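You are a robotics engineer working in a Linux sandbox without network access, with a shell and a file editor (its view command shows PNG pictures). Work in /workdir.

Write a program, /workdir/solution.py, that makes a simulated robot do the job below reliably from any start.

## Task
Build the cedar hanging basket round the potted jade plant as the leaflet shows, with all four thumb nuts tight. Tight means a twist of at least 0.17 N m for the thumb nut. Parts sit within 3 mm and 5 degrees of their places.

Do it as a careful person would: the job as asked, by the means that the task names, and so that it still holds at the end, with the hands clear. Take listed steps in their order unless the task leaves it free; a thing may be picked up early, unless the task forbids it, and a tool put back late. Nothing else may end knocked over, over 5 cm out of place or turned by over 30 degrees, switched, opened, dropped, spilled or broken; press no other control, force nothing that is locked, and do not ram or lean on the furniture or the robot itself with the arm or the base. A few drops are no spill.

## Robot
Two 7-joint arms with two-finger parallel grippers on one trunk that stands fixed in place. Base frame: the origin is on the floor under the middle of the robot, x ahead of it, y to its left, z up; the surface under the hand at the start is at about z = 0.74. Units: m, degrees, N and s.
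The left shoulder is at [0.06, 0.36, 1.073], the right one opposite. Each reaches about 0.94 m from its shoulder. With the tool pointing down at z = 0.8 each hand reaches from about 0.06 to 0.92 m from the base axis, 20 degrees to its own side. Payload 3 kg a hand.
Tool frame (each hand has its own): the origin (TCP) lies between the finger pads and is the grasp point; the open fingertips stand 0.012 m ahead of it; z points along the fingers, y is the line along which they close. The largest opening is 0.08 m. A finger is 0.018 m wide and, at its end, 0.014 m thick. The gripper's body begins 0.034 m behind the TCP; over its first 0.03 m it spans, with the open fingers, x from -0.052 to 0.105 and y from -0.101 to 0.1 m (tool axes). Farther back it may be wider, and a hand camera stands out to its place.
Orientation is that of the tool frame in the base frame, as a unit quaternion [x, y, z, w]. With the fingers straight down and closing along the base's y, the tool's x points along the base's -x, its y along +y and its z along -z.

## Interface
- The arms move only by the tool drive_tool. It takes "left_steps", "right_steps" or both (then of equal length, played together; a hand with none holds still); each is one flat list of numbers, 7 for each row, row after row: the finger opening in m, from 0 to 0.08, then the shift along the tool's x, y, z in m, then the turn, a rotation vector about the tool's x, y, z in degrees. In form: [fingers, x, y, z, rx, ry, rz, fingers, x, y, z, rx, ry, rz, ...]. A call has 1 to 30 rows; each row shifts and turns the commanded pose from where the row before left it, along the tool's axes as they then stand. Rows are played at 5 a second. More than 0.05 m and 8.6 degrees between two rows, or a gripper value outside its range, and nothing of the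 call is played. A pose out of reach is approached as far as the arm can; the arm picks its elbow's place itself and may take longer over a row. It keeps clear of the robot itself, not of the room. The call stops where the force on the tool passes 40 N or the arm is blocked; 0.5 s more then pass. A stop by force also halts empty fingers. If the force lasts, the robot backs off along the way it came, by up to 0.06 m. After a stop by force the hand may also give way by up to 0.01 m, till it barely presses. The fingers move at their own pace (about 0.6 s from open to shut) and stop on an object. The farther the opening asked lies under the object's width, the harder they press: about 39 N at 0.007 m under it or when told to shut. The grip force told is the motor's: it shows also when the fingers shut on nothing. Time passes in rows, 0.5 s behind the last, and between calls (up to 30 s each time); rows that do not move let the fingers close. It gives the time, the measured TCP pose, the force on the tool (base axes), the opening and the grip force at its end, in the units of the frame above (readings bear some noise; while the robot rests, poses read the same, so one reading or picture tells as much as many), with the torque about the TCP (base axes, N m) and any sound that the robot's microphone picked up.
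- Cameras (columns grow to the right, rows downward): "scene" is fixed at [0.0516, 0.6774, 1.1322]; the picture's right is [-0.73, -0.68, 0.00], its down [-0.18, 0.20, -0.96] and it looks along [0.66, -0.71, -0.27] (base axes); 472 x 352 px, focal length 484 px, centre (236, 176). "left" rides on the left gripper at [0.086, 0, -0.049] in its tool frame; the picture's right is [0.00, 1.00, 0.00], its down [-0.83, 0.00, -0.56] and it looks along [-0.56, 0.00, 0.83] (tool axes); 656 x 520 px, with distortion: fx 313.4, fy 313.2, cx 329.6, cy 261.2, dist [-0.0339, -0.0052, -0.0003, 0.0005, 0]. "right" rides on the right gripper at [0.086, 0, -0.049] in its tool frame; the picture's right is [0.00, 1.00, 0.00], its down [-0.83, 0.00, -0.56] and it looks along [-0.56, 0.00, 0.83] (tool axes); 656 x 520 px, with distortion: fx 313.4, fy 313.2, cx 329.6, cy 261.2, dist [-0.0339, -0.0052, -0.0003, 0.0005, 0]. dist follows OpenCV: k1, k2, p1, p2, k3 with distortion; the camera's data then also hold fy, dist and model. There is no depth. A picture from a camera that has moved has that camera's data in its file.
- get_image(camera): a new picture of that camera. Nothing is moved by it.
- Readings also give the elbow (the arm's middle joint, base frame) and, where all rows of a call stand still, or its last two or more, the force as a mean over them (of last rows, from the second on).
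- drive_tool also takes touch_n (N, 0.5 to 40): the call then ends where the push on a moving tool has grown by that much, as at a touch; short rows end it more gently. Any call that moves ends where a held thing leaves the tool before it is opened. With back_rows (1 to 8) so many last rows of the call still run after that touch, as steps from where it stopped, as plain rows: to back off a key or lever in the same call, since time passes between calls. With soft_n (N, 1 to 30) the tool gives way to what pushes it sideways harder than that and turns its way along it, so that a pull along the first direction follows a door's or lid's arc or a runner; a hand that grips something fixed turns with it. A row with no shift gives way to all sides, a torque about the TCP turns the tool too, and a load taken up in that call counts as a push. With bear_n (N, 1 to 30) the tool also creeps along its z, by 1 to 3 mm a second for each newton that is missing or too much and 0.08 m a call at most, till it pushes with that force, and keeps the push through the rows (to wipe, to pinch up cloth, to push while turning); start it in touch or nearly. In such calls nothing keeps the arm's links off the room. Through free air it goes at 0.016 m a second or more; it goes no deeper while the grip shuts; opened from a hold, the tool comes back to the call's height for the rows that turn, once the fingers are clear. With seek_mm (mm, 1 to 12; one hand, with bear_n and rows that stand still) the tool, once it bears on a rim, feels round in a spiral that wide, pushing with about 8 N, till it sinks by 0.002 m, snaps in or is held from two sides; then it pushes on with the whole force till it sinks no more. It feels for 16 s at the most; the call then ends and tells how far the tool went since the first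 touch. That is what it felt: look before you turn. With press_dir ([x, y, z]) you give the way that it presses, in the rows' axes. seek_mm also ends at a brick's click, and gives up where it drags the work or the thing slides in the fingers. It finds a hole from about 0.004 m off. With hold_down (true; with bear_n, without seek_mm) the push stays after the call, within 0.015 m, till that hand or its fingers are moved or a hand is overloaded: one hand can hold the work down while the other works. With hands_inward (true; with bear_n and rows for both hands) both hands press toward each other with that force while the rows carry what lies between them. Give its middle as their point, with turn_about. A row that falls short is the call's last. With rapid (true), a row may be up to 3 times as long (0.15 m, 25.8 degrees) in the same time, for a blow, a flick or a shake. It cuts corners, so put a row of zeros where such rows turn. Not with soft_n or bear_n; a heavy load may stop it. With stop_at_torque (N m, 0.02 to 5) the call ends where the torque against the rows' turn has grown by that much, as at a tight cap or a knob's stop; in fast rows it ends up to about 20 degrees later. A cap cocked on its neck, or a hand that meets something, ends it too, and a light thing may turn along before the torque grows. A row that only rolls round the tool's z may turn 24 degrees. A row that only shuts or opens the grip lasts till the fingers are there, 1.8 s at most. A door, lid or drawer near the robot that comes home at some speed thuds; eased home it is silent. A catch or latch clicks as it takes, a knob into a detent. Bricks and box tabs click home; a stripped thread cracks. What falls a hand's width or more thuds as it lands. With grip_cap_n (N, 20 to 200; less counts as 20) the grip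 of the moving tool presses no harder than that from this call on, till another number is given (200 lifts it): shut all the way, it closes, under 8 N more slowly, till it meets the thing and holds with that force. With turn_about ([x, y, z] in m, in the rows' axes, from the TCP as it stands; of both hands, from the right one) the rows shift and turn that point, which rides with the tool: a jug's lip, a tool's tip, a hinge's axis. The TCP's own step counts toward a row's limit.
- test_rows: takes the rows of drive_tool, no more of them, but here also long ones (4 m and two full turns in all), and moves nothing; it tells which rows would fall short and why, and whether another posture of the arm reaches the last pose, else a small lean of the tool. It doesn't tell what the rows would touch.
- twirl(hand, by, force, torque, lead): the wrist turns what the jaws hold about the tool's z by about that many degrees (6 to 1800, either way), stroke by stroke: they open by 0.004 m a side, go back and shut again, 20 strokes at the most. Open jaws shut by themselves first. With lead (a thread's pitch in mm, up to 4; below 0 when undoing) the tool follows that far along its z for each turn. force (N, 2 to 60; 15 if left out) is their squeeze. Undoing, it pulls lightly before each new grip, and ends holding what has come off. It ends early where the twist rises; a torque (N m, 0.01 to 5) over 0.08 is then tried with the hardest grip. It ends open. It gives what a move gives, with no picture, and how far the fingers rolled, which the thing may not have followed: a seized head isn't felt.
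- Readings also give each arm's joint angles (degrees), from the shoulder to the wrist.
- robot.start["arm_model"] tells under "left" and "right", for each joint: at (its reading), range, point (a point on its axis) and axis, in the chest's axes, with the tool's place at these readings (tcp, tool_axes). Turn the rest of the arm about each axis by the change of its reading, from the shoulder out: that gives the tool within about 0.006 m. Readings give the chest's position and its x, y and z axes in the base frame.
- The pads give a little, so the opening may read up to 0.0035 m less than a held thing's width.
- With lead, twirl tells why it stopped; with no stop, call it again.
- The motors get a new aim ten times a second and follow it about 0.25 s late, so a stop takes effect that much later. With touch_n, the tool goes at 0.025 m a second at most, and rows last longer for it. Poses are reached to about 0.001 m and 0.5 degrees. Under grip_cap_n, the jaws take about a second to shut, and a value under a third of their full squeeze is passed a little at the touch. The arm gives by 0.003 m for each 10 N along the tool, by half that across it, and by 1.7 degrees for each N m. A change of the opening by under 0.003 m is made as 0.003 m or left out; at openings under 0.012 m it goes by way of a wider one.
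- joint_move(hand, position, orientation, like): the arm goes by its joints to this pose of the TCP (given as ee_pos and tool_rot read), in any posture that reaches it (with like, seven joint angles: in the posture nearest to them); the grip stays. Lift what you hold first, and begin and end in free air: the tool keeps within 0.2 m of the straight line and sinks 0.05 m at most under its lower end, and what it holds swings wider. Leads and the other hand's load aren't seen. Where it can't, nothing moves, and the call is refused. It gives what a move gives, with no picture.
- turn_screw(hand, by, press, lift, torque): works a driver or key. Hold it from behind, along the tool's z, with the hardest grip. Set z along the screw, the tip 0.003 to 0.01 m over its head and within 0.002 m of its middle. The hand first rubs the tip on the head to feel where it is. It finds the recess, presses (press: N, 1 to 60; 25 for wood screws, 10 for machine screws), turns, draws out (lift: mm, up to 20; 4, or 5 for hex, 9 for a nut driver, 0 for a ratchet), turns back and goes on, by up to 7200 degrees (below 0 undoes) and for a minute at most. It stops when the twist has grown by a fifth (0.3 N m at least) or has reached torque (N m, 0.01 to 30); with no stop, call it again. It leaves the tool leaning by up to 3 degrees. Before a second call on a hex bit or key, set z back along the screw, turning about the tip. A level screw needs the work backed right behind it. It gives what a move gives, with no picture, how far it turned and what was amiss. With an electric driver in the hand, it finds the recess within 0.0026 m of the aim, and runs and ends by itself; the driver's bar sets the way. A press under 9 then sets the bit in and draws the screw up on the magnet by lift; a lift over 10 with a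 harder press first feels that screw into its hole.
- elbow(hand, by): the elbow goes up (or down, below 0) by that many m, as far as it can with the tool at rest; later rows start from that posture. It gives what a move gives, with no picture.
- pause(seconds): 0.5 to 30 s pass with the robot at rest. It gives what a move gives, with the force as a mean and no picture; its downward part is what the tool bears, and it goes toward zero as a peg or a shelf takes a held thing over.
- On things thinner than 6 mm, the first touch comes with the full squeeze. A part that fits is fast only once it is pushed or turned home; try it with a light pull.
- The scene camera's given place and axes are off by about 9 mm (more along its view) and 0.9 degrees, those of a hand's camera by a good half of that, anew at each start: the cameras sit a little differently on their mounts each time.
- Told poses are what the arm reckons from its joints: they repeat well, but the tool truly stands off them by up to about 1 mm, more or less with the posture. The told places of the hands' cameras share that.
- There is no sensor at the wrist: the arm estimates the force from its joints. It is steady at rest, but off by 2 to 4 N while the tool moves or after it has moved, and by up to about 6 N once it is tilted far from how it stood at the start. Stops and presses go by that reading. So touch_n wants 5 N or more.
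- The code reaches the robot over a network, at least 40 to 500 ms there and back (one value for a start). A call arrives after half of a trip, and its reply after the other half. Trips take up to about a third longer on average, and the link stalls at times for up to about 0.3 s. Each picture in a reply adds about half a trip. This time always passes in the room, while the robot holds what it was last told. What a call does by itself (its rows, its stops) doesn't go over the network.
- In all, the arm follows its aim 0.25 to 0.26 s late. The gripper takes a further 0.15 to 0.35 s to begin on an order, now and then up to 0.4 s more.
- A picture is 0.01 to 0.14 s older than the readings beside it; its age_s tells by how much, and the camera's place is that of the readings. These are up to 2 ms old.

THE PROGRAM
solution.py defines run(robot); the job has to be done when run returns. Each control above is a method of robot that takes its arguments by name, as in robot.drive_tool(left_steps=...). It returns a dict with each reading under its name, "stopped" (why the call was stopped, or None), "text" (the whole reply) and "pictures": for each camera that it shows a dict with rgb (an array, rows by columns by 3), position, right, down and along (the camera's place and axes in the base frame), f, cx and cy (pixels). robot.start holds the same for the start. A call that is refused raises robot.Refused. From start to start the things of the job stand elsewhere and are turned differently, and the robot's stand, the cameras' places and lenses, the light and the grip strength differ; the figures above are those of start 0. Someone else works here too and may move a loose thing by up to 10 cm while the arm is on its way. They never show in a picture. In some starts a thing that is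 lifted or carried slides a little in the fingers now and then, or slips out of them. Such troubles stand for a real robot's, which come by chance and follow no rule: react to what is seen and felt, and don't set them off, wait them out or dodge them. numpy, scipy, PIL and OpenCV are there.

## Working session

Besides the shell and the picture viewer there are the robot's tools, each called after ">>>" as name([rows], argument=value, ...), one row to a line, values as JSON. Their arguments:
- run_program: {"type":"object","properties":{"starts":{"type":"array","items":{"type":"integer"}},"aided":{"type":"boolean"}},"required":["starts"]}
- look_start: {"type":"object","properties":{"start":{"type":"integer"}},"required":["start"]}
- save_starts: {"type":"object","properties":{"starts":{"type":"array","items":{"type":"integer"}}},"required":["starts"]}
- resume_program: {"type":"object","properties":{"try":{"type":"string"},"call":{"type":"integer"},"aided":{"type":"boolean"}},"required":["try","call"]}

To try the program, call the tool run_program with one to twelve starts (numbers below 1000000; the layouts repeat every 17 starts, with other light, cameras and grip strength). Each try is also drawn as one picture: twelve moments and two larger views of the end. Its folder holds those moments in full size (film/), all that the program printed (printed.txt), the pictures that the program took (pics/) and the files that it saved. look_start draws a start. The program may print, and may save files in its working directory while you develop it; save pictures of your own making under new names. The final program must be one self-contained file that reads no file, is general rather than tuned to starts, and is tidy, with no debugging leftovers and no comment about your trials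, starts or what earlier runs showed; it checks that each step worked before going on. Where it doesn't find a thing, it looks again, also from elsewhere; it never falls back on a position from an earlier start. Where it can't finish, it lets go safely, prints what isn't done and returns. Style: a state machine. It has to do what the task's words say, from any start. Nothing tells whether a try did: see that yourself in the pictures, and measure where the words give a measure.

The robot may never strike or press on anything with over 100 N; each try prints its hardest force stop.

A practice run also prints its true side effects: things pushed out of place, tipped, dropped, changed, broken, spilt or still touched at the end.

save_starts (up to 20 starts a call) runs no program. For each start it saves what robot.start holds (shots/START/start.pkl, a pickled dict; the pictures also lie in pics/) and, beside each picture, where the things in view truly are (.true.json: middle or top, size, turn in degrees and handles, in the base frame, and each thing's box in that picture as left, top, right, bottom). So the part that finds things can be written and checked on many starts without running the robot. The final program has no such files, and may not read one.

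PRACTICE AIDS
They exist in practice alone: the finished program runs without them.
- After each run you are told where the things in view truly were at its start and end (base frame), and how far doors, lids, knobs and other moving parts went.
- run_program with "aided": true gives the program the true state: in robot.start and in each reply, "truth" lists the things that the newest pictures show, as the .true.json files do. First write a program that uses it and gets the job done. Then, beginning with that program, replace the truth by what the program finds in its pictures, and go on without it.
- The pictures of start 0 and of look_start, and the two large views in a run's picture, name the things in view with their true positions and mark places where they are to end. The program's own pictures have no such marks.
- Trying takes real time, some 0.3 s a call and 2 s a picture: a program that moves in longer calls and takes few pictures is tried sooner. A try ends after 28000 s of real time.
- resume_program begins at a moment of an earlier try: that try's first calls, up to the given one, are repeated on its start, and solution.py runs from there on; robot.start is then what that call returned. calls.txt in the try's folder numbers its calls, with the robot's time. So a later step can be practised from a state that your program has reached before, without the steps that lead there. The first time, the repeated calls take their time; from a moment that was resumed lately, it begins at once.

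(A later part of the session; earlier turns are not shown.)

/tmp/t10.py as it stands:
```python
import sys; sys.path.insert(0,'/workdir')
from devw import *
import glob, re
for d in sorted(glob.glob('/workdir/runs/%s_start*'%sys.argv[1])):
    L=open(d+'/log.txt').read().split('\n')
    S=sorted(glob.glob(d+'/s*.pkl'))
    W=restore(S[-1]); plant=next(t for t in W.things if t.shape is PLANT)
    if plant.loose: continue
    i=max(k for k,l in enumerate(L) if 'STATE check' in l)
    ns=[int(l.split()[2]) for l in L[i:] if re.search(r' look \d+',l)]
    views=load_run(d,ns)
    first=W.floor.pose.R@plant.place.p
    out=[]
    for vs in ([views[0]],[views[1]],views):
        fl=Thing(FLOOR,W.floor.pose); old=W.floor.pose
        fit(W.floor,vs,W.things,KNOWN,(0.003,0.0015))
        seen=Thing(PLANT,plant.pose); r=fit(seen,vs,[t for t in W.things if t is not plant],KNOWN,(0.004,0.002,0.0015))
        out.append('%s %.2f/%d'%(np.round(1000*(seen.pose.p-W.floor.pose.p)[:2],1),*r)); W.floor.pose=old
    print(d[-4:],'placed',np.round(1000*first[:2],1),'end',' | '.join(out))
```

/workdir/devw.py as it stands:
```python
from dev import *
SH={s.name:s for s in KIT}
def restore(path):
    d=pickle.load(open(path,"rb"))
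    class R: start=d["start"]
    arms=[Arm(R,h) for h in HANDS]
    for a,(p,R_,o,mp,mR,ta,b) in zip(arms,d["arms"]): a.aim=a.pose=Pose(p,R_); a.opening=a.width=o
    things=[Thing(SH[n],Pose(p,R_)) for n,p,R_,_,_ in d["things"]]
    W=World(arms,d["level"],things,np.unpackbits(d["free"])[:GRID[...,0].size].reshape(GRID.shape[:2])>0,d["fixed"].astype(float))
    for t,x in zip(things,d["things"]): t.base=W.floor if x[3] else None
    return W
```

```bash
cd /workdir; python3 /tmp/t11.py 048; python3 /tmp/t10.py 048
```

```text
5010 placed [0.4 0.3]
   r [ 7. -9.] tilt 26 calls 67 plant [-1.   2.3] 0.78/36 -> [-1.3  0.7] 0.68/41  d [-0.3 -1.5]  floor d [-1.1  0.9] 0.0
   r [-9. -7.] tilt 14 calls 83 plant [1.5 0.4] 0.86/36 -> [1.3 0.1] 0.91/35  d [-0.2 -0.3]  floor d [0.5 0.5] -0.6
   l [9. 7.] tilt 26 calls 60 plant [-0.7 -1.6] 0.74/38 -> [-1.8 -3.6] 0.78/36  d [-1.2 -2. ]  floor d [0.3 0.2] 0.3
   l [-7.  9.] tilt 14 calls 54 plant [-0.4 -2.5] 0.89/36 -> [-0.3 -3.1] 0.90/39  d [ 0.1 -0.7]  floor d [-0.1  0. ] -0.1
5011 placed [ 0.6 -0.5]
   r [ 8. -8.] tilt 26 calls 92 plant [0.  0.6] 0.81/37 -> [0. 1.] 0.72/40  d [-0.   0.4]  floor d [-0.1  1.7] -1.1
   l [8. 8.] tilt 26 calls 80 plant [-0.6 -2.3] 0.84/38 -> [-0.9 -1.7] 0.89/36  d [-0.3  0.6]  floor d [-1.2 -0.8] -0.9
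   l [-8.  8.] tilt 14 calls 68 plant [ 0.8 -1.6] 1.00/30 -> [ 1.1 -3.3] 0.95/40  d [ 0.2 -1.6]  floor d [-1.4 -0.8] -0.9
   r [-8. -8.] tilt 14 calls 73 plant [ 1.8 -1.7] 0.77/31 -> [ 1.9 -1.4] 0.94/36  d [0.1 0.3]  floor d [-0.   0.1] -0.3
5012 placed [ 0.2 -0. ]
   r [ 8. -8.] tilt 26 calls 75 plant [-1.   2.1] 0.63/35 -> [-1.4  1.7] 0.72/39  d [-0.5 -0.4]  floor d [-0.4  2.2] -1.1
   l [8. 8.] tilt 26 calls 72 plant [-1.2 -1.6] 0.95/38 -> [0.8 0.1] 0.83/36  d [2.  1.7]  floor d [-8.7  6.8] -6.4
   l [-7.  9.] tilt 14 calls 56 plant [0.2 1.2] 0.79/33 -> [ 1.  -1.4] 0.92/38  d [ 0.8 -2.6]  floor d [-1.2 -0.7] -0.4
   r [-9. -7.] tilt 14 calls 54 plant [2.1 0.3] 0.81/31 -> [ 2.2 -0.3] 0.83/35  d [ 0.2 -0.6]  floor d [-0.3  0.2] -0.2
5013 placed [ 0.4 -0.8]
   r [ 7. -9.] tilt 26 calls 77 plant [-0.8  1.8] 0.69/36 -> [-0.1  0.4] 0.68/41  d [ 0.7 -1.4]  floor d [0.1 0.8] -0.8
   l [9. 6.] tilt 26 calls 79 plant [-1.8 -2.2] 0.70/37 -> [-1.8 -2. ] 0.92/36  d [0.  0.2]  floor d [-0.4  0.4] -0.4
   l [-6.  9.] tilt 14 calls 59 plant [-0.2 -1.7] 0.86/35 -> [ 0.4 -2.6] 0.82/39  d [ 0.6 -0.9]  floor d [-0.2 -1.2] -0.4
   r [-10.  -6.] tilt 14 calls 60 plant [ 0.9 -0.5] 0.91/33 -> [-0.  -1.6] 0.81/37  d [-0.9 -1. ]  floor d [0.1 0.2] -0.2
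5014 placed [0.9 0.1]
   r [ 7. -9.] tilt 26 calls 72 plant [0.1 1.3] 0.68/37 -> [-0.2  1.5] 0.70/40  d [-0.2  0.2]  floor d [-0.6  0.2] -0.6
   l [9. 7.] tilt 26 calls 74 plant [-0.7 -2.1] 0.74/38 -> [-1.1 -2.6] 0.64/36  d [-0.4 -0.6]  floor d [-6.6  9.9] -5.9
   l [-6.  9.] tilt 14 calls 57 plant [ 1.9 -2.9] 0.91/32 -> [ 0.4 -2.6] 0.84/37  d [-1.4  0.3]  floor d [-1.6 -0.3] -0.7
   r [-10.  -6.] tilt 14 calls 56 plant [ 1.7 -1.5] 0.88/32 -> [ 0.9 -1.9] 0.89/38  d [-0.7 -0.4]  floor d [ 0.6 -1.1] -0.4
5010 placed [0.4 0.3] end [ 0.6 -4. ] 0.65/52 | [ 1.  -1.5] 0.71/55 | [ 0.7 -3. ] 0.70/107
5011 placed [ 0.6 -0.5] end [ 2.  -3.4] 0.84/55 | [ 2.1 -0.8] 0.84/57 | [ 2.  -2.8] 0.86/112
5012 placed [ 0.2 -0. ] end [ 2.8 -1.9] 0.89/55 | [3.3 1. ] 0.75/56 | [ 2.7 -0.6] 0.79/111
5013 placed [ 0.4 -0.8] end [ 0.8 -3. ] 0.70/56 | [ 1.5 -0.7] 0.78/54 | [ 1.2 -1.1] 0.65/108
5014 placed [0.9 0.1] end [ 1.8 -3.5] 0.72/57 | [ 1.9 -1.6] 0.84/55 | [ 1.2 -2.9] 0.75/110
```

```bash
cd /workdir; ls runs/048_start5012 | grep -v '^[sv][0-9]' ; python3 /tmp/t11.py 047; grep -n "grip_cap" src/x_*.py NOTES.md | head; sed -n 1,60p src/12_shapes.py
```

```text
calls.txt
film
film.png
log.txt
pics
printed.txt
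solution.py
4006 placed [1.  0.5]
   r [ 7. -9.] tilt 26 calls 86 plant [0.6 0.9] 0.81/36 -> [-0.2  1.8] 0.81/42  d [-0.8  0.9]  floor d [1.  4.4] -3.0
   l [9. 7.] tilt 26 calls 79 plant [-0.6 -0.3] 0.87/38 -> [ 1. -1.] 0.83/35  d [ 1.6 -0.7]  floor d [-1.5  0.6] -1.0
   l [-7.  9.] tilt 14 calls 54 plant [ 2.7 -0.9] 0.89/35 -> [ 2.6 -0.8] 0.85/41  d [-0.1  0. ]  floor d [-1.2 -0.5] -0.8
   r [-9. -7.] tilt 14 calls 59 plant [3.  0.8] 0.87/23 -> [2.5 1.1] 0.92/37  d [-0.5  0.3]  floor d [0.8 1.5] -0.7
4007 placed [-0.1  1. ]
   r [ 7. -9.] tilt 26 calls 68 plant [-1.2  2.2] 0.73/37 -> [-1.4  1.3] 0.78/41  d [-0.2 -0.9]  floor d [-0.1  1.1] -0.9
   l [9. 7.] tilt 26 calls 60 plant [-1.7 -1. ] 0.71/38 -> [ 0.6 -0.5] 0.86/35  d [2.3 0.5]  floor d [-1.8  1.7] -2.1
   l [-7.  9.] tilt 14 calls 56 plant [0.7 1.4] 0.76/34 -> [ 2.5 -1.2] 0.93/40  d [ 1.7 -2.6]  floor d [-0.5 -1.9] -1.4
   r [-9. -7.] tilt 14 calls 89 plant [3.1 2.7] 0.91/35 -> [0.  1.7] 0.77/35  d [-3.1 -1. ]  floor d [ 0.2 -1.3] -0.3
4008 placed [0.2 0.2]
   r [ 8. -8.] tilt 26 calls 74 plant [-0.9  1.9] 0.78/36 -> [-0.6  1.5] 0.82/38  d [ 0.4 -0.4]  floor d [-1.   1.9] -0.6
   l [8. 8.] tilt 26 calls 80 plant [ 0.1 -0.1] 0.76/37 -> [ 0.9 -1.5] 0.86/35  d [ 0.8 -1.4]  floor d [-2.8  1.4] -1.9
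   l [-8.  8.] tilt 14 calls 58 plant [ 2.4 -0.3] 0.87/30 -> [1.5 0. ] 0.89/38  d [-0.9  0.4]  floor d [-1.  -0.6] -0.6
   r [-9. -8.] tilt 14 calls 71 plant [2.6 1.6] 0.81/31 -> [3.1 1.8] 0.81/37  d [0.6 0.2]  floor d [ 3.8 -0.8] -2.6
4009 placed [-0.   0.7]
   r [ 8. -8.] tilt 26 calls 74 plant [-1.5  2.7] 0.82/38 -> [-0.4  1.2] 0.92/36  d [ 1.1 -1.5]  floor d [-0.5  0.7] -0.3
   l [8. 8.] tilt 26 calls 60 plant [-1.2 -0.7] 0.89/38 -> [-1.5 -0.7] 0.84/37  d [-0.3  0. ]  floor d [-0.4  0.7] -0.2
   l [-8.  8.] tilt 14 calls 57 plant [-0.8 -0.2] 0.93/30 -> [-0.7 -0.2] 1.00/37  d [0.1 0.1]  floor d [-0.8 -0.9] -1.0
   r [-8. -8.] tilt 14 calls 59 plant [-0.   1.8] 0.94/31 -> [-0.8  1.2] 0.94/35  d [-0.7 -0.6]  floor d [-0.1  0.1] -0.1
4010 placed [-0.3  0.2]
   r [ 8. -8.] tilt 26 calls 73 plant [-1.1  0.3] 0.61/38 -> [-2.   0.9] 0.67/39  d [-0.9  0.6]  floor d [-0.2  1. ] -1.0
   l [8. 8.] tilt 26 calls 78 plant [-2.5 -2.7] 0.71/38 -> [-1.7 -2.8] 0.86/35  d [ 0.8 -0.1]  floor d [-4.3  1.4] -2.7
   l [-7.  8.] tilt 14 calls 67 plant [-0.2 -1. ] 0.75/28 -> [-0.7 -0.4] 0.82/40  d [-0.5  0.6]  floor d [-0.9 -0. ] -0.7
   r [-9. -7.] tilt 14 calls 58 plant [0.3 0.5] 0.76/25 -> [ 0.3 -0.1] 0.97/35  d [ 0.  -0.6]  floor d [-0.4 -0.3] -0.1
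4011 placed [ 1.  -0.3]
   r [ 7. -9.] tilt 26 calls 74 plant [-0.5  1.8] 0.78/36 -> [-0.8  1.2] 0.73/37  d [-0.3 -0.6]  floor d [-0.4  0.7] -0.1
   l [9. 7.] tilt 26 calls 74 plant [-0.8 -2.1] 0.84/38 -> [ 1.3 -2.2] 0.78/36  d [ 2.1 -0.1]  floor d [-0.6  0.9] -0.4
   l [-7.  9.] tilt 14 calls 77 plant [ 2.1 -1.5] 0.81/37 -> [ 2.2 -1.1] 0.85/41  d [0.  0.4]  floor d [-1.  -0.6] -0.8
   r [-9. -7.] tilt 14 calls 62 plant [2.9 0.7] 0.75/36 -> [2.3 0.4] 0.95/38  d [-0.6 -0.2]  floor d [0.4 0.6] -0.2
4012 placed [0.5 0.9]
   r [ 9. -7.] tilt 26 calls 68 plant [-1.4  1.2] 0.72/39 -> [-0.3 -0.1] 0.57/35  d [ 1.  -1.3]  floor d [-1.9 -0.3] 0.3
   l [7. 9.] tilt 26 calls 62 plant [-0.6 -0.9] 0.82/38 -> [ 0.1 -0.4] 0.79/42  d [0.7 0.5]  floor d [-2.4  0.1] -1.5
   l [-8.  8.] tilt 14 calls 55 plant [0.7 0.5] 0.77/30 -> [ 2.3 -1. ] 0.83/35  d [ 1.6 -1.5]  floor d [-0.4 -0. ] -0.3
   r [-8. -8.] tilt 14 calls 56 plant [1.5 1.4] 0.88/24 -> [2.  1.1] 0.85/41  d [ 0.5 -0.3]  floor d [0.1 0.9] -0.5
4013 placed [ 0.8 -0.7]
   r [ 7. -9.] tilt 26 calls 70 plant [-0.3  0.9] 0.75/36 -> [-0.1 -0.1] 0.83/41  d [ 0.2 -1. ]  floor d [-1.5  0.2] -0.4
   l [9. 7.] tilt 26 calls 64 plant [-1.9 -3. ] 0.86/35 -> [ 1.7 -1.5] 0.81/36  d [3.5 1.4]  floor d [-2.9  2.5] -1.8
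   l [-7.  9.] tilt 14 calls 58 plant [ 3.1 -2.6] 0.85/34 -> [ 2.8 -1.7] 0.90/40  d [-0.3  0.9]  floor d [-1.6 -0.8] -1.0
   r [-9. -7.] tilt 14 calls 59 plant [ 0.4 -0.9] 0.86/37 -> [2.8 0.5] 0.89/36  d [2.4 1.5]  floor d [ 1.3 -0.4] -1.0
4014 placed [0.7 0.4]
   r [ 8. -8.] tilt 26 calls 71 plant [-1.7  2.5] 0.74/35 -> [-0.1  0.5] 0.77/39  d [ 1.6 -2. ]  floor d [-0.6  0. ] -0.4
   l [8. 8.] tilt 26 calls 78 plant [-0.4 -1.7] 0.81/37 -> [ 1.5 -1.9] 0.84/37  d [ 1.9 -0.2]  floor d [-6.1  5.1] -4.2
   l [-7.  9.] tilt 14 calls 55 plant [ 2.7 -1.5] 0.90/30 -> [ 2.7 -2. ] 0.95/38  d [-0.1 -0.5]  floor d [-1.5 -0.3] -1.0
   r [-9. -7.] tilt 14 calls 57 plant [2.6 0.3] 0.93/28 -> [2.4 0.3] 0.89/36  d [-0.2  0. ]  floor d [-0.1  0.4] -0.1
4017 placed [0.  0.3]
   r [ 7. -9.] tilt 26 calls 73 plant [-0.4  1. ] 0.71/38 -> [-0.6  1.2] 0.66/38  d [-0.2  0.2]  floor d [-0.1  0.2] -0.9
   l [9. 7.] tilt 26 calls 74 plant [-1.6 -1.9] 0.73/37 -> [ 0.8 -2.1] 0.75/36  d [ 2.4 -0.1]  floor d [-0.2  1.1] -0.7
   l [-7.  9.] tilt 14 calls 63 plant [ 2.7 -1.9] 0.94/36 -> [ 2.3 -0.8] 0.87/39  d [-0.4  1. ]  floor d [-0.6 -1.8] -1.5
   r [-9. -7.] tilt 14 calls 63 plant [2.7 0.7] 0.86/29 -> [2.6 0.7] 0.92/36  d [-0.2  0. ]  floor d [0.3 0.4] -0.7
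src/x_e5.py:9:    r = _play5(self, script, grip_cap_n=60 if slow else 200)
src/x_e5.py:20:        for a in self.world.arms: _play5(a, [a.opening], grip_cap_n=200)


# ---------------------------------------------------------------- the things of the job

SLAT_SIDE = 0.02
ROD_OFFSET = 0.08                     # the rods stand at plus or minus this, both ways, from the floor's middle
ROD_TOP = 0.107
BOARD_TOP = 0.012
RAIL_TOP = 0.032
STACK_TOP = RAIL_TOP + 3 * SLAT_SIDE
EYE_THICKNESS = 0.003
NUT_HEIGHT = 0.016
CORNERS = ROD_OFFSET * np.array([[1.0, 1, 0], [-1, 1, 0], [-1, -1, 0], [1, -1, 0]])

# For each material: the map in which it stands out, and by how much at least (grey levels; below 0 if darker).
CONTRASTS = {"wood": ("warm", 14), "brass": ("gold", 9.5), "pot": ("lush", 6), "steel": ("blue", 22),
             "iron": ("red", -10), "hole": ("red", -22), "soil": ("lush", -6)}


def box_surface(low, high, spacing=0.005):
    lines = [np.linspace(a, b, max(2, int(np.ceil((b - a) / spacing)) + 1)) for a, b in zip(low, high)]
    points = np.stack(np.meshgrid(*lines, indexing="ij"), -1).reshape(-1, 3)
    return points[((points == np.array(low)) | (points == np.array(high))).any(1)]


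def circle(axis, count):
    """Unit vectors all round an axis."""
    first = unit(np.cross(axis, np.eye(3)[np.argmin(np.abs(axis))]))
    angles = np.linspace(0, 2 * np.pi, count, endpoint=False)[:, None]
    return np.cos(angles) * first + np.sin(angles) * np.cross(axis, first)


def middles(length, spacing):
    count = max(2, int(round(length / spacing)))
    return (np.arange(count)[:, None] + 0.5) / count


class Block:
    """A box along the axes of its thing."""

    def __init__(self, material, middle, size):
        self.material, self.middle, self.half = material, np.array(middle, float), np.array(size, float) / 2
        points, along, faces = [], [], []
        for i, a, b in np.ndindex(3, 2, 2):
            normals = np.eye(3)[[(i + 1) % 3, (i + 2) % 3]] * [[2 * a - 1], [2 * b - 1]]
            steps = (2 * middles(2 * self.half[i], 0.007) - 1) * np.eye(3)[i]
            points.append(self.middle + (normals.sum(0) + steps) * self.half)
            along += [np.eye(3)[i]] * len(steps)
            faces += [normals] * len(steps)
        self.points, self.along, self.faces = np.vstack(points), np.array(along), np.array(faces)

    def surface(self):
        return box_surface(self.middle - self.half, self.middle + self.half, 0.007)

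    def outline(self, eye):
        """Points on the outline as seen from `eye`, the way it runs there, and the way outward."""
        facing = np.einsum("nfi,ni->nf", self.faces, eye - self.points) > 0
        edge = facing[:, 0] != facing[:, 1]
        return self.points[edge], self.along[edge], self.faces[edge].sum(1)
```

```bash
cd /workdir; cat src/16_fit.py; sed -n 1,135p src/15_view.py
```

```text
# ---------------------------------------------------------------- fitting shapes to pictures

# How far a pose may give in a fit: m along and degrees about the base's axes.
ON_TABLE = (0.01, 0.01, 0, 0, 0, 6.0)
STANDING = (0.01, 0.01, 0.001, 0, 0, 6.0)
KNOWN = (0.003, 0.003, 0.001, 0, 0, 1.5)
SEATED = (0.002, 0.002, 0.002, 2.0, 2.0, 2.0)
ANYHOW = (0.01, 0.01, 0.01, 8.0, 8.0, 8.0)


def first_hits(eye, rays, things):
    """For each ray (of unit length) the depth and the material (its first word) of the first thing that it meets."""
    depth, material = np.full(len(rays), np.inf), np.full(len(rays), "", "U8")
    for thing in things:
        offset = thing.middle - eye
        near = np.flatnonzero(offset @ offset - (rays @ offset) ** 2 < thing.shape.radius ** 2)
        if len(near):
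            own_eye, own_rays = thing.pose.inverse()(eye), rays[near] @ thing.pose.R + 1e-12
            for part in thing.shape.solids:
                hit = part.depth(own_eye, own_rays)
                closer = hit < depth[near]
                depth[near[closer]], material[near[closer]] = hit[closer], part.material.split()[0]
    return depth, material


class Edges:
    """The outline of a thing where a view can show it, and how far off it the picture's own edges lie."""

    def __init__(self, thing, view, scene, reach, material, pivot):
        eye, pose = view.camera.p, thing.pose
        parts = [part for part in thing.marks if material in (None, part.material)]
        outlines = [part.outline(pose.inverse()(eye)) for part in parts]
        points, along, outward = (np.vstack(column) @ pose.R.T for column in zip(*outlines))
        points = points + pose.p
        material = np.repeat([part.material for part in parts], [len(outline[0]) for outline in outlines])
        pixels = view.project(points)
        slopes = (view.project(points + 1e-4 * np.eye(3)[:, None]) - pixels) / 1e-4
        normals = unit(np.einsum("ni,inj->nj", along, slopes))[:, ::-1] * [1, -1]
        normals *= np.where(np.einsum("ni,inj,nj->n", outward, slopes, normals) < 0, -1, 1)[:, None]
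        distance = np.linalg.norm(points - eye, axis=1)
        light = np.where(np.isin(material, ("wood", "brass")), view.sample("red", (pixels - 2.5 * normals)[None])[0] / 110, 1)
        keep = np.flatnonzero((view.sample("open", pixels[None])[0] > 0.99) & (light > 0.28))
        beside = pixels[keep] + np.where(np.isin(material[keep], ("hole", "soil")), 0, 2.0)[:, None] * normals[keep]
        depth, behind = first_hits(eye, unit(view.rays(beside)), [thing] + view.held + [t for t in scene if t is not thing])
        keep = keep[(depth > distance[keep] - 0.002) & (behind != material[keep])]
        self.material, self.pixels, self.normals = material[keep], pixels[keep], normals[keep]
        self.scale = view.focal[0] / distance[keep]
        slope = np.einsum("inj,nj->ni", slopes[:, keep], self.normals)
        self.jacobian = np.hstack([slope, np.cross(points[keep] - pivot, slope)])
        self.shift = np.full(len(keep), np.nan)
        for name in np.unique(self.material):
            rows = self.material == name
            spans, (chart, least) = np.clip(reach * self.scale[rows], 2.0, 30.0), CONTRASTS[name]
            least = least * np.clip(light[keep][rows], 0.45, 1)[:, None]
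            self.shift[rows] = strongest_step(view, chart, least, self.pixels[rows], self.normals[rows], spans)


def strongest_step(view, name, least, pixels, normals, spans):
    """How far along each normal (pixels) a map steps down by at least `least`; NaN where it doesn't."""
    steps = np.arange(-np.ceil(spans.max()) - 2, np.ceil(spans.max()) + 2.1, 0.5)
    line = pixels[:, None] + steps[:, None] * normals[:, None]
    drop = ndimage.correlate1d(view.sample(name, line) / least, [0.25, 0.4, 0.35, 0, -0.35, -0.4, -0.25], 1)
    shown = ndimage.minimum_filter1d(view.sample("open", line), 7, 1) > 0.99
    peak = shown & (drop > 1) & (drop >= ndimage.maximum_filter1d(drop, 3, 1)) & (np.abs(steps) <= spans[:, None])
    worth = np.where(peak, drop * np.exp(-(steps / spans[:, None]) ** 2), 0)
    best = np.clip(worth.argmax(1), 1, len(steps) - 2)
    before, top, after = (drop[np.arange(len(best)), best + k] for k in (-1, 0, 1))
    fine = 0.25 * (before - after) / np.minimum(before - 2 * top + after, -1e-6)
    return np.where(peak.any(1), steps[best] + fine, np.nan)


def fit(thing, views, scene=(), give=ON_TABLE, reaches=(0.006, 0.003, 0.0015), material=None, frame=None, riders=()):
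    """Moves a thing's pose till its outline lies on the edges in the views; it gives along and about `frame`.

    Returns the share of the visible outline that found an edge, and the number of visible outline points.
    """
    frame = frame or Pose(thing.pose.p)
    give = np.kron(np.eye(2), frame.R) * np.r_[give[:3], np.radians(give[3:])]
    give[:3] += np.cross(give[3:].T, thing.pose.p - frame.p).T
    moved, share, count = np.zeros(6), 0.0, 0
    for reach in reaches:
        edges = [Edges(part, view, scene, reach, material, thing.pose.p) for view in views for part in (thing, *riders)]
        shift, scale = (np.concatenate([getattr(e, name) for e in edges] + [[]]) for name in ("shift", "scale"))
        found, count = np.isfinite(shift), len(shift)
        if found.sum() < 6:
            return 0.0, count
        jacobian = np.vstack([e.jacobian for e in edges])[found] @ give
        shift, scale = shift[found], scale[found]
        step = np.zeros(6)
        for slack in np.geomspace(0.6, 0.15, 6):
            weight = 1 / (1 + ((jacobian @ step - shift) / np.maximum(0.6, slack * reach * scale)) ** 2)
            step = np.linalg.solve(jacobian.T * weight @ jacobian + np.eye(6), jacobian.T * weight @ shift - moved)
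        thing.pose, moved = thing.pose.nudged(give @ step), moved + step
        share = np.sum(np.abs(jacobian @ step - shift) < np.maximum(1.2, 0.001 * scale)) / count / thing.shape.clarity
    return share, count


def best_views(thing, views, count=6):
    """The views that show most of a thing, and largest."""
    def worth(view):
        points = thing.pose(thing.shape.cloud[::max(1, len(thing.shape.cloud) // 60)])
        return view.at("open", points).mean() ** 2 / np.linalg.norm(view.camera.p - thing.middle)
    return [view for view in sorted(views, key=worth, reverse=True)[:count] if worth(view) > 0.1]


# ---------------------------------------------------------------- cameras

BLENDS = {"red": (1, 0, 0), "blue": (0, 0, 1), "warm": (1, 0, -1), "lush": (-1.3, 1, 0)}


def camera_axes(picture):
    return Rotation.from_matrix(np.stack([picture["right"], picture["down"], picture["along"]], 1)).as_matrix()


class Lens:
    """What stays the same for a hand's camera: its mount in the tool frame and its colour cast."""

    def __init__(self, picture, tool):
        self.mount = tool.inverse() @ Pose(picture["position"], camera_axes(picture))
        self.told_axes = self.mount.R
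        self.balance = np.ones(3, np.float32)

    def balance_on(self, views):
        """Takes the commonest colour, that of the table, for grey."""
        pixels = np.vstack([view.rgb[20:340:6, 20:-20:6].reshape(-1, 3) for view in views]) + 4.0
        tints = np.log(pixels / pixels[:, 1:2])
        tint = np.median(tints, 0)
        for _ in range(4):
            tint = np.median(tints[np.abs(tints - tint).max(1) < 0.06], 0)
        self.balance = np.exp(-tint).astype(np.float32)


class View:
    """A picture of a hand's camera, with projection and maps of the materials in it."""

    def __init__(self, picture, tool, opening, lens):
        self.rgb = np.asarray(picture["rgb"])
        self.lens, self.opening, self.told = lens, opening, tool
        self.axes = camera_axes(picture)
        self.focal = np.array([picture["f"], picture.get("fy", picture["f"])], float)
        self.centre = np.array([picture["cx"], picture["cy"]], float) - 0.5
        self.dist = np.array(picture.get("dist", np.zeros(5)), float)
        self.size = np.array(self.rgb.shape[1::-1])
        self.maps, self.held = {}, []

    @property
    def tool(self):
        return Pose(self.told.p, self.axes @ self.lens.told_axes.T)

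    @property
    def camera(self):
        return self.tool @ self.lens.mount

    def distort(self, x, y):
        k1, k2, p1, p2, k3 = self.dist
        r = x * x + y * y
        gain = 1 + r * (k1 + r * (k2 + r * k3))
        return x * gain + 2 * p1 * x * y + p2 * (r + 2 * x * x), y * gain + p1 * (r + 2 * y * y) + 2 * p2 * x * y

    def project(self, points):
        camera = self.camera
        q = (np.asarray(points) - camera.p) @ camera.R
        depth = np.maximum(q[..., 2], 1e-4)
        x, y = self.distort(np.clip(q[..., 0] / depth, -1.4, 1.4), np.clip(q[..., 1] / depth, -1.4, 1.4))
        return np.stack([x, y], -1) * self.focal + self.centre

    def rays(self, pixels):
        wanted = (np.asarray(pixels, float) - self.centre) / self.focal
        flat = wanted.copy()
        for _ in range(6):
            flat += wanted - np.stack(self.distort(flat[..., 0], flat[..., 1]), -1)
        return np.concatenate([flat, np.ones_like(flat[..., :1])], -1) @ self.camera.R.T

    def on_plane(self, pixels, z):
        rays, eye = self.rays(pixels), self.camera.p
        return eye + rays * (z - eye[2]) / np.minimum(rays[..., 2:], -1e-6)

    def sample(self, name, pixels):
        """A map's values at pixel places (an array of rows by columns by 2); zero outside the picture."""
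        pixels = np.asarray(pixels, np.float32)
        if not pixels.size:
            return pixels[..., 0]
        return cv2.remap(self.map(name), pixels[..., 0], pixels[..., 1], cv2.INTER_LINEAR)

    def at(self, name, points):
        return self.sample(name, self.project(points)[None])[0]

    def map(self, name):
        if name not in self.maps:
            self.maps[name] = np.ascontiguousarray(self.compute(name), np.float32)
        return self.maps[name]

    def compute(self, name):
        if name == "open":
            return self.unhidden()
        if name == "haze":
            return self.map("wire") + 2 * cv2.GaussianBlur(self.map("wire"), (0, 0), 5)
        colour = self.rgb * self.lens.balance
        if name in BLENDS:
            return colour @ np.float32(BLENDS[name])
        if name == "gold":
            return (colour[..., 1] - colour[..., 2]) / (1 + colour[..., 1] / 300)
        red, green, blue = np.moveaxis(cv2.GaussianBlur(colour, (0, 0), 0.8) + 4, -1, 0)
        ruddy, yellow = np.log(red / green), np.log(green / blue)
        if name == "wood":
            return (ruddy > 0.13) & (yellow > 0.03) & (yellow < 0.22 + 0.9 * ruddy) & (red > 30)
        if name == "brass":
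            return (yellow > 0.3 + 0.9 * np.maximum(ruddy, 0)) & (ruddy > -0.12) & (red > 40)
        if name == "green":
            return (ruddy < -0.16) & (yellow > 0.08)
        grey = (np.abs(ruddy) < 0.09) & (np.abs(yellow - 0.01) < 0.11)
        level = np.median(green[grey & (self.map("open") > 0)]) if grey.mean() > 0.02 else 120.0
        if name == "table":
            return grey & (green > 0.5 * level) & (green < 1.45 * level)
        if name == "white":
            return (np.abs(ruddy) < 0.14) & (np.abs(yellow) < 0.25) & (green > min(1.3 * level, 225))
        if name == "wire":
            return np.clip(cv2.medianBlur(np.clip(red, 0, 255).astype(np.uint8), 21) / red - 1, 0, 0.6) * (ruddy < 0.15)
        raise ValueError(name)

    def unhidden(self):
        """One where the hand's own fingers and body are not in the way."""
        mask = np.zeros(self.rgb.shape[:2], np.uint8)
        mask[3:-3, 3:-3] = 1
        for low, high in finger_boxes(self.opening) + [((-0.02, -0.1, -0.045), (0.02, 0.1, -0.032))]:
            corners = self.tool(box_surface(np.array(low) - 0.001, np.array(high) + 0.001, 0.01))
            cv2.fillConvexPoly(mask, cv2.convexHull(self.project(corners).astype(np.int32)), 0)
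        return mask


def finger_boxes(opening):
    """Boxes (low and high corner, tool frame) round both fingers."""
    boxes = []
    for inner, outer, top, bottom, half in ((0.0, 0.0145, -0.006, 0.012, 0.009), (0.0, 0.02, -0.014, -0.006, 0.0095),
                                            (0.009, 0.027, -0.034, -0.014, 0.0105)):
        inner, outer = inner + opening / 2, outer + opening / 2
        boxes += [((-half, inner, top), (half, outer, bottom)), ((-half, -outer, top), (half, -inner, bottom))]
    return boxes
```

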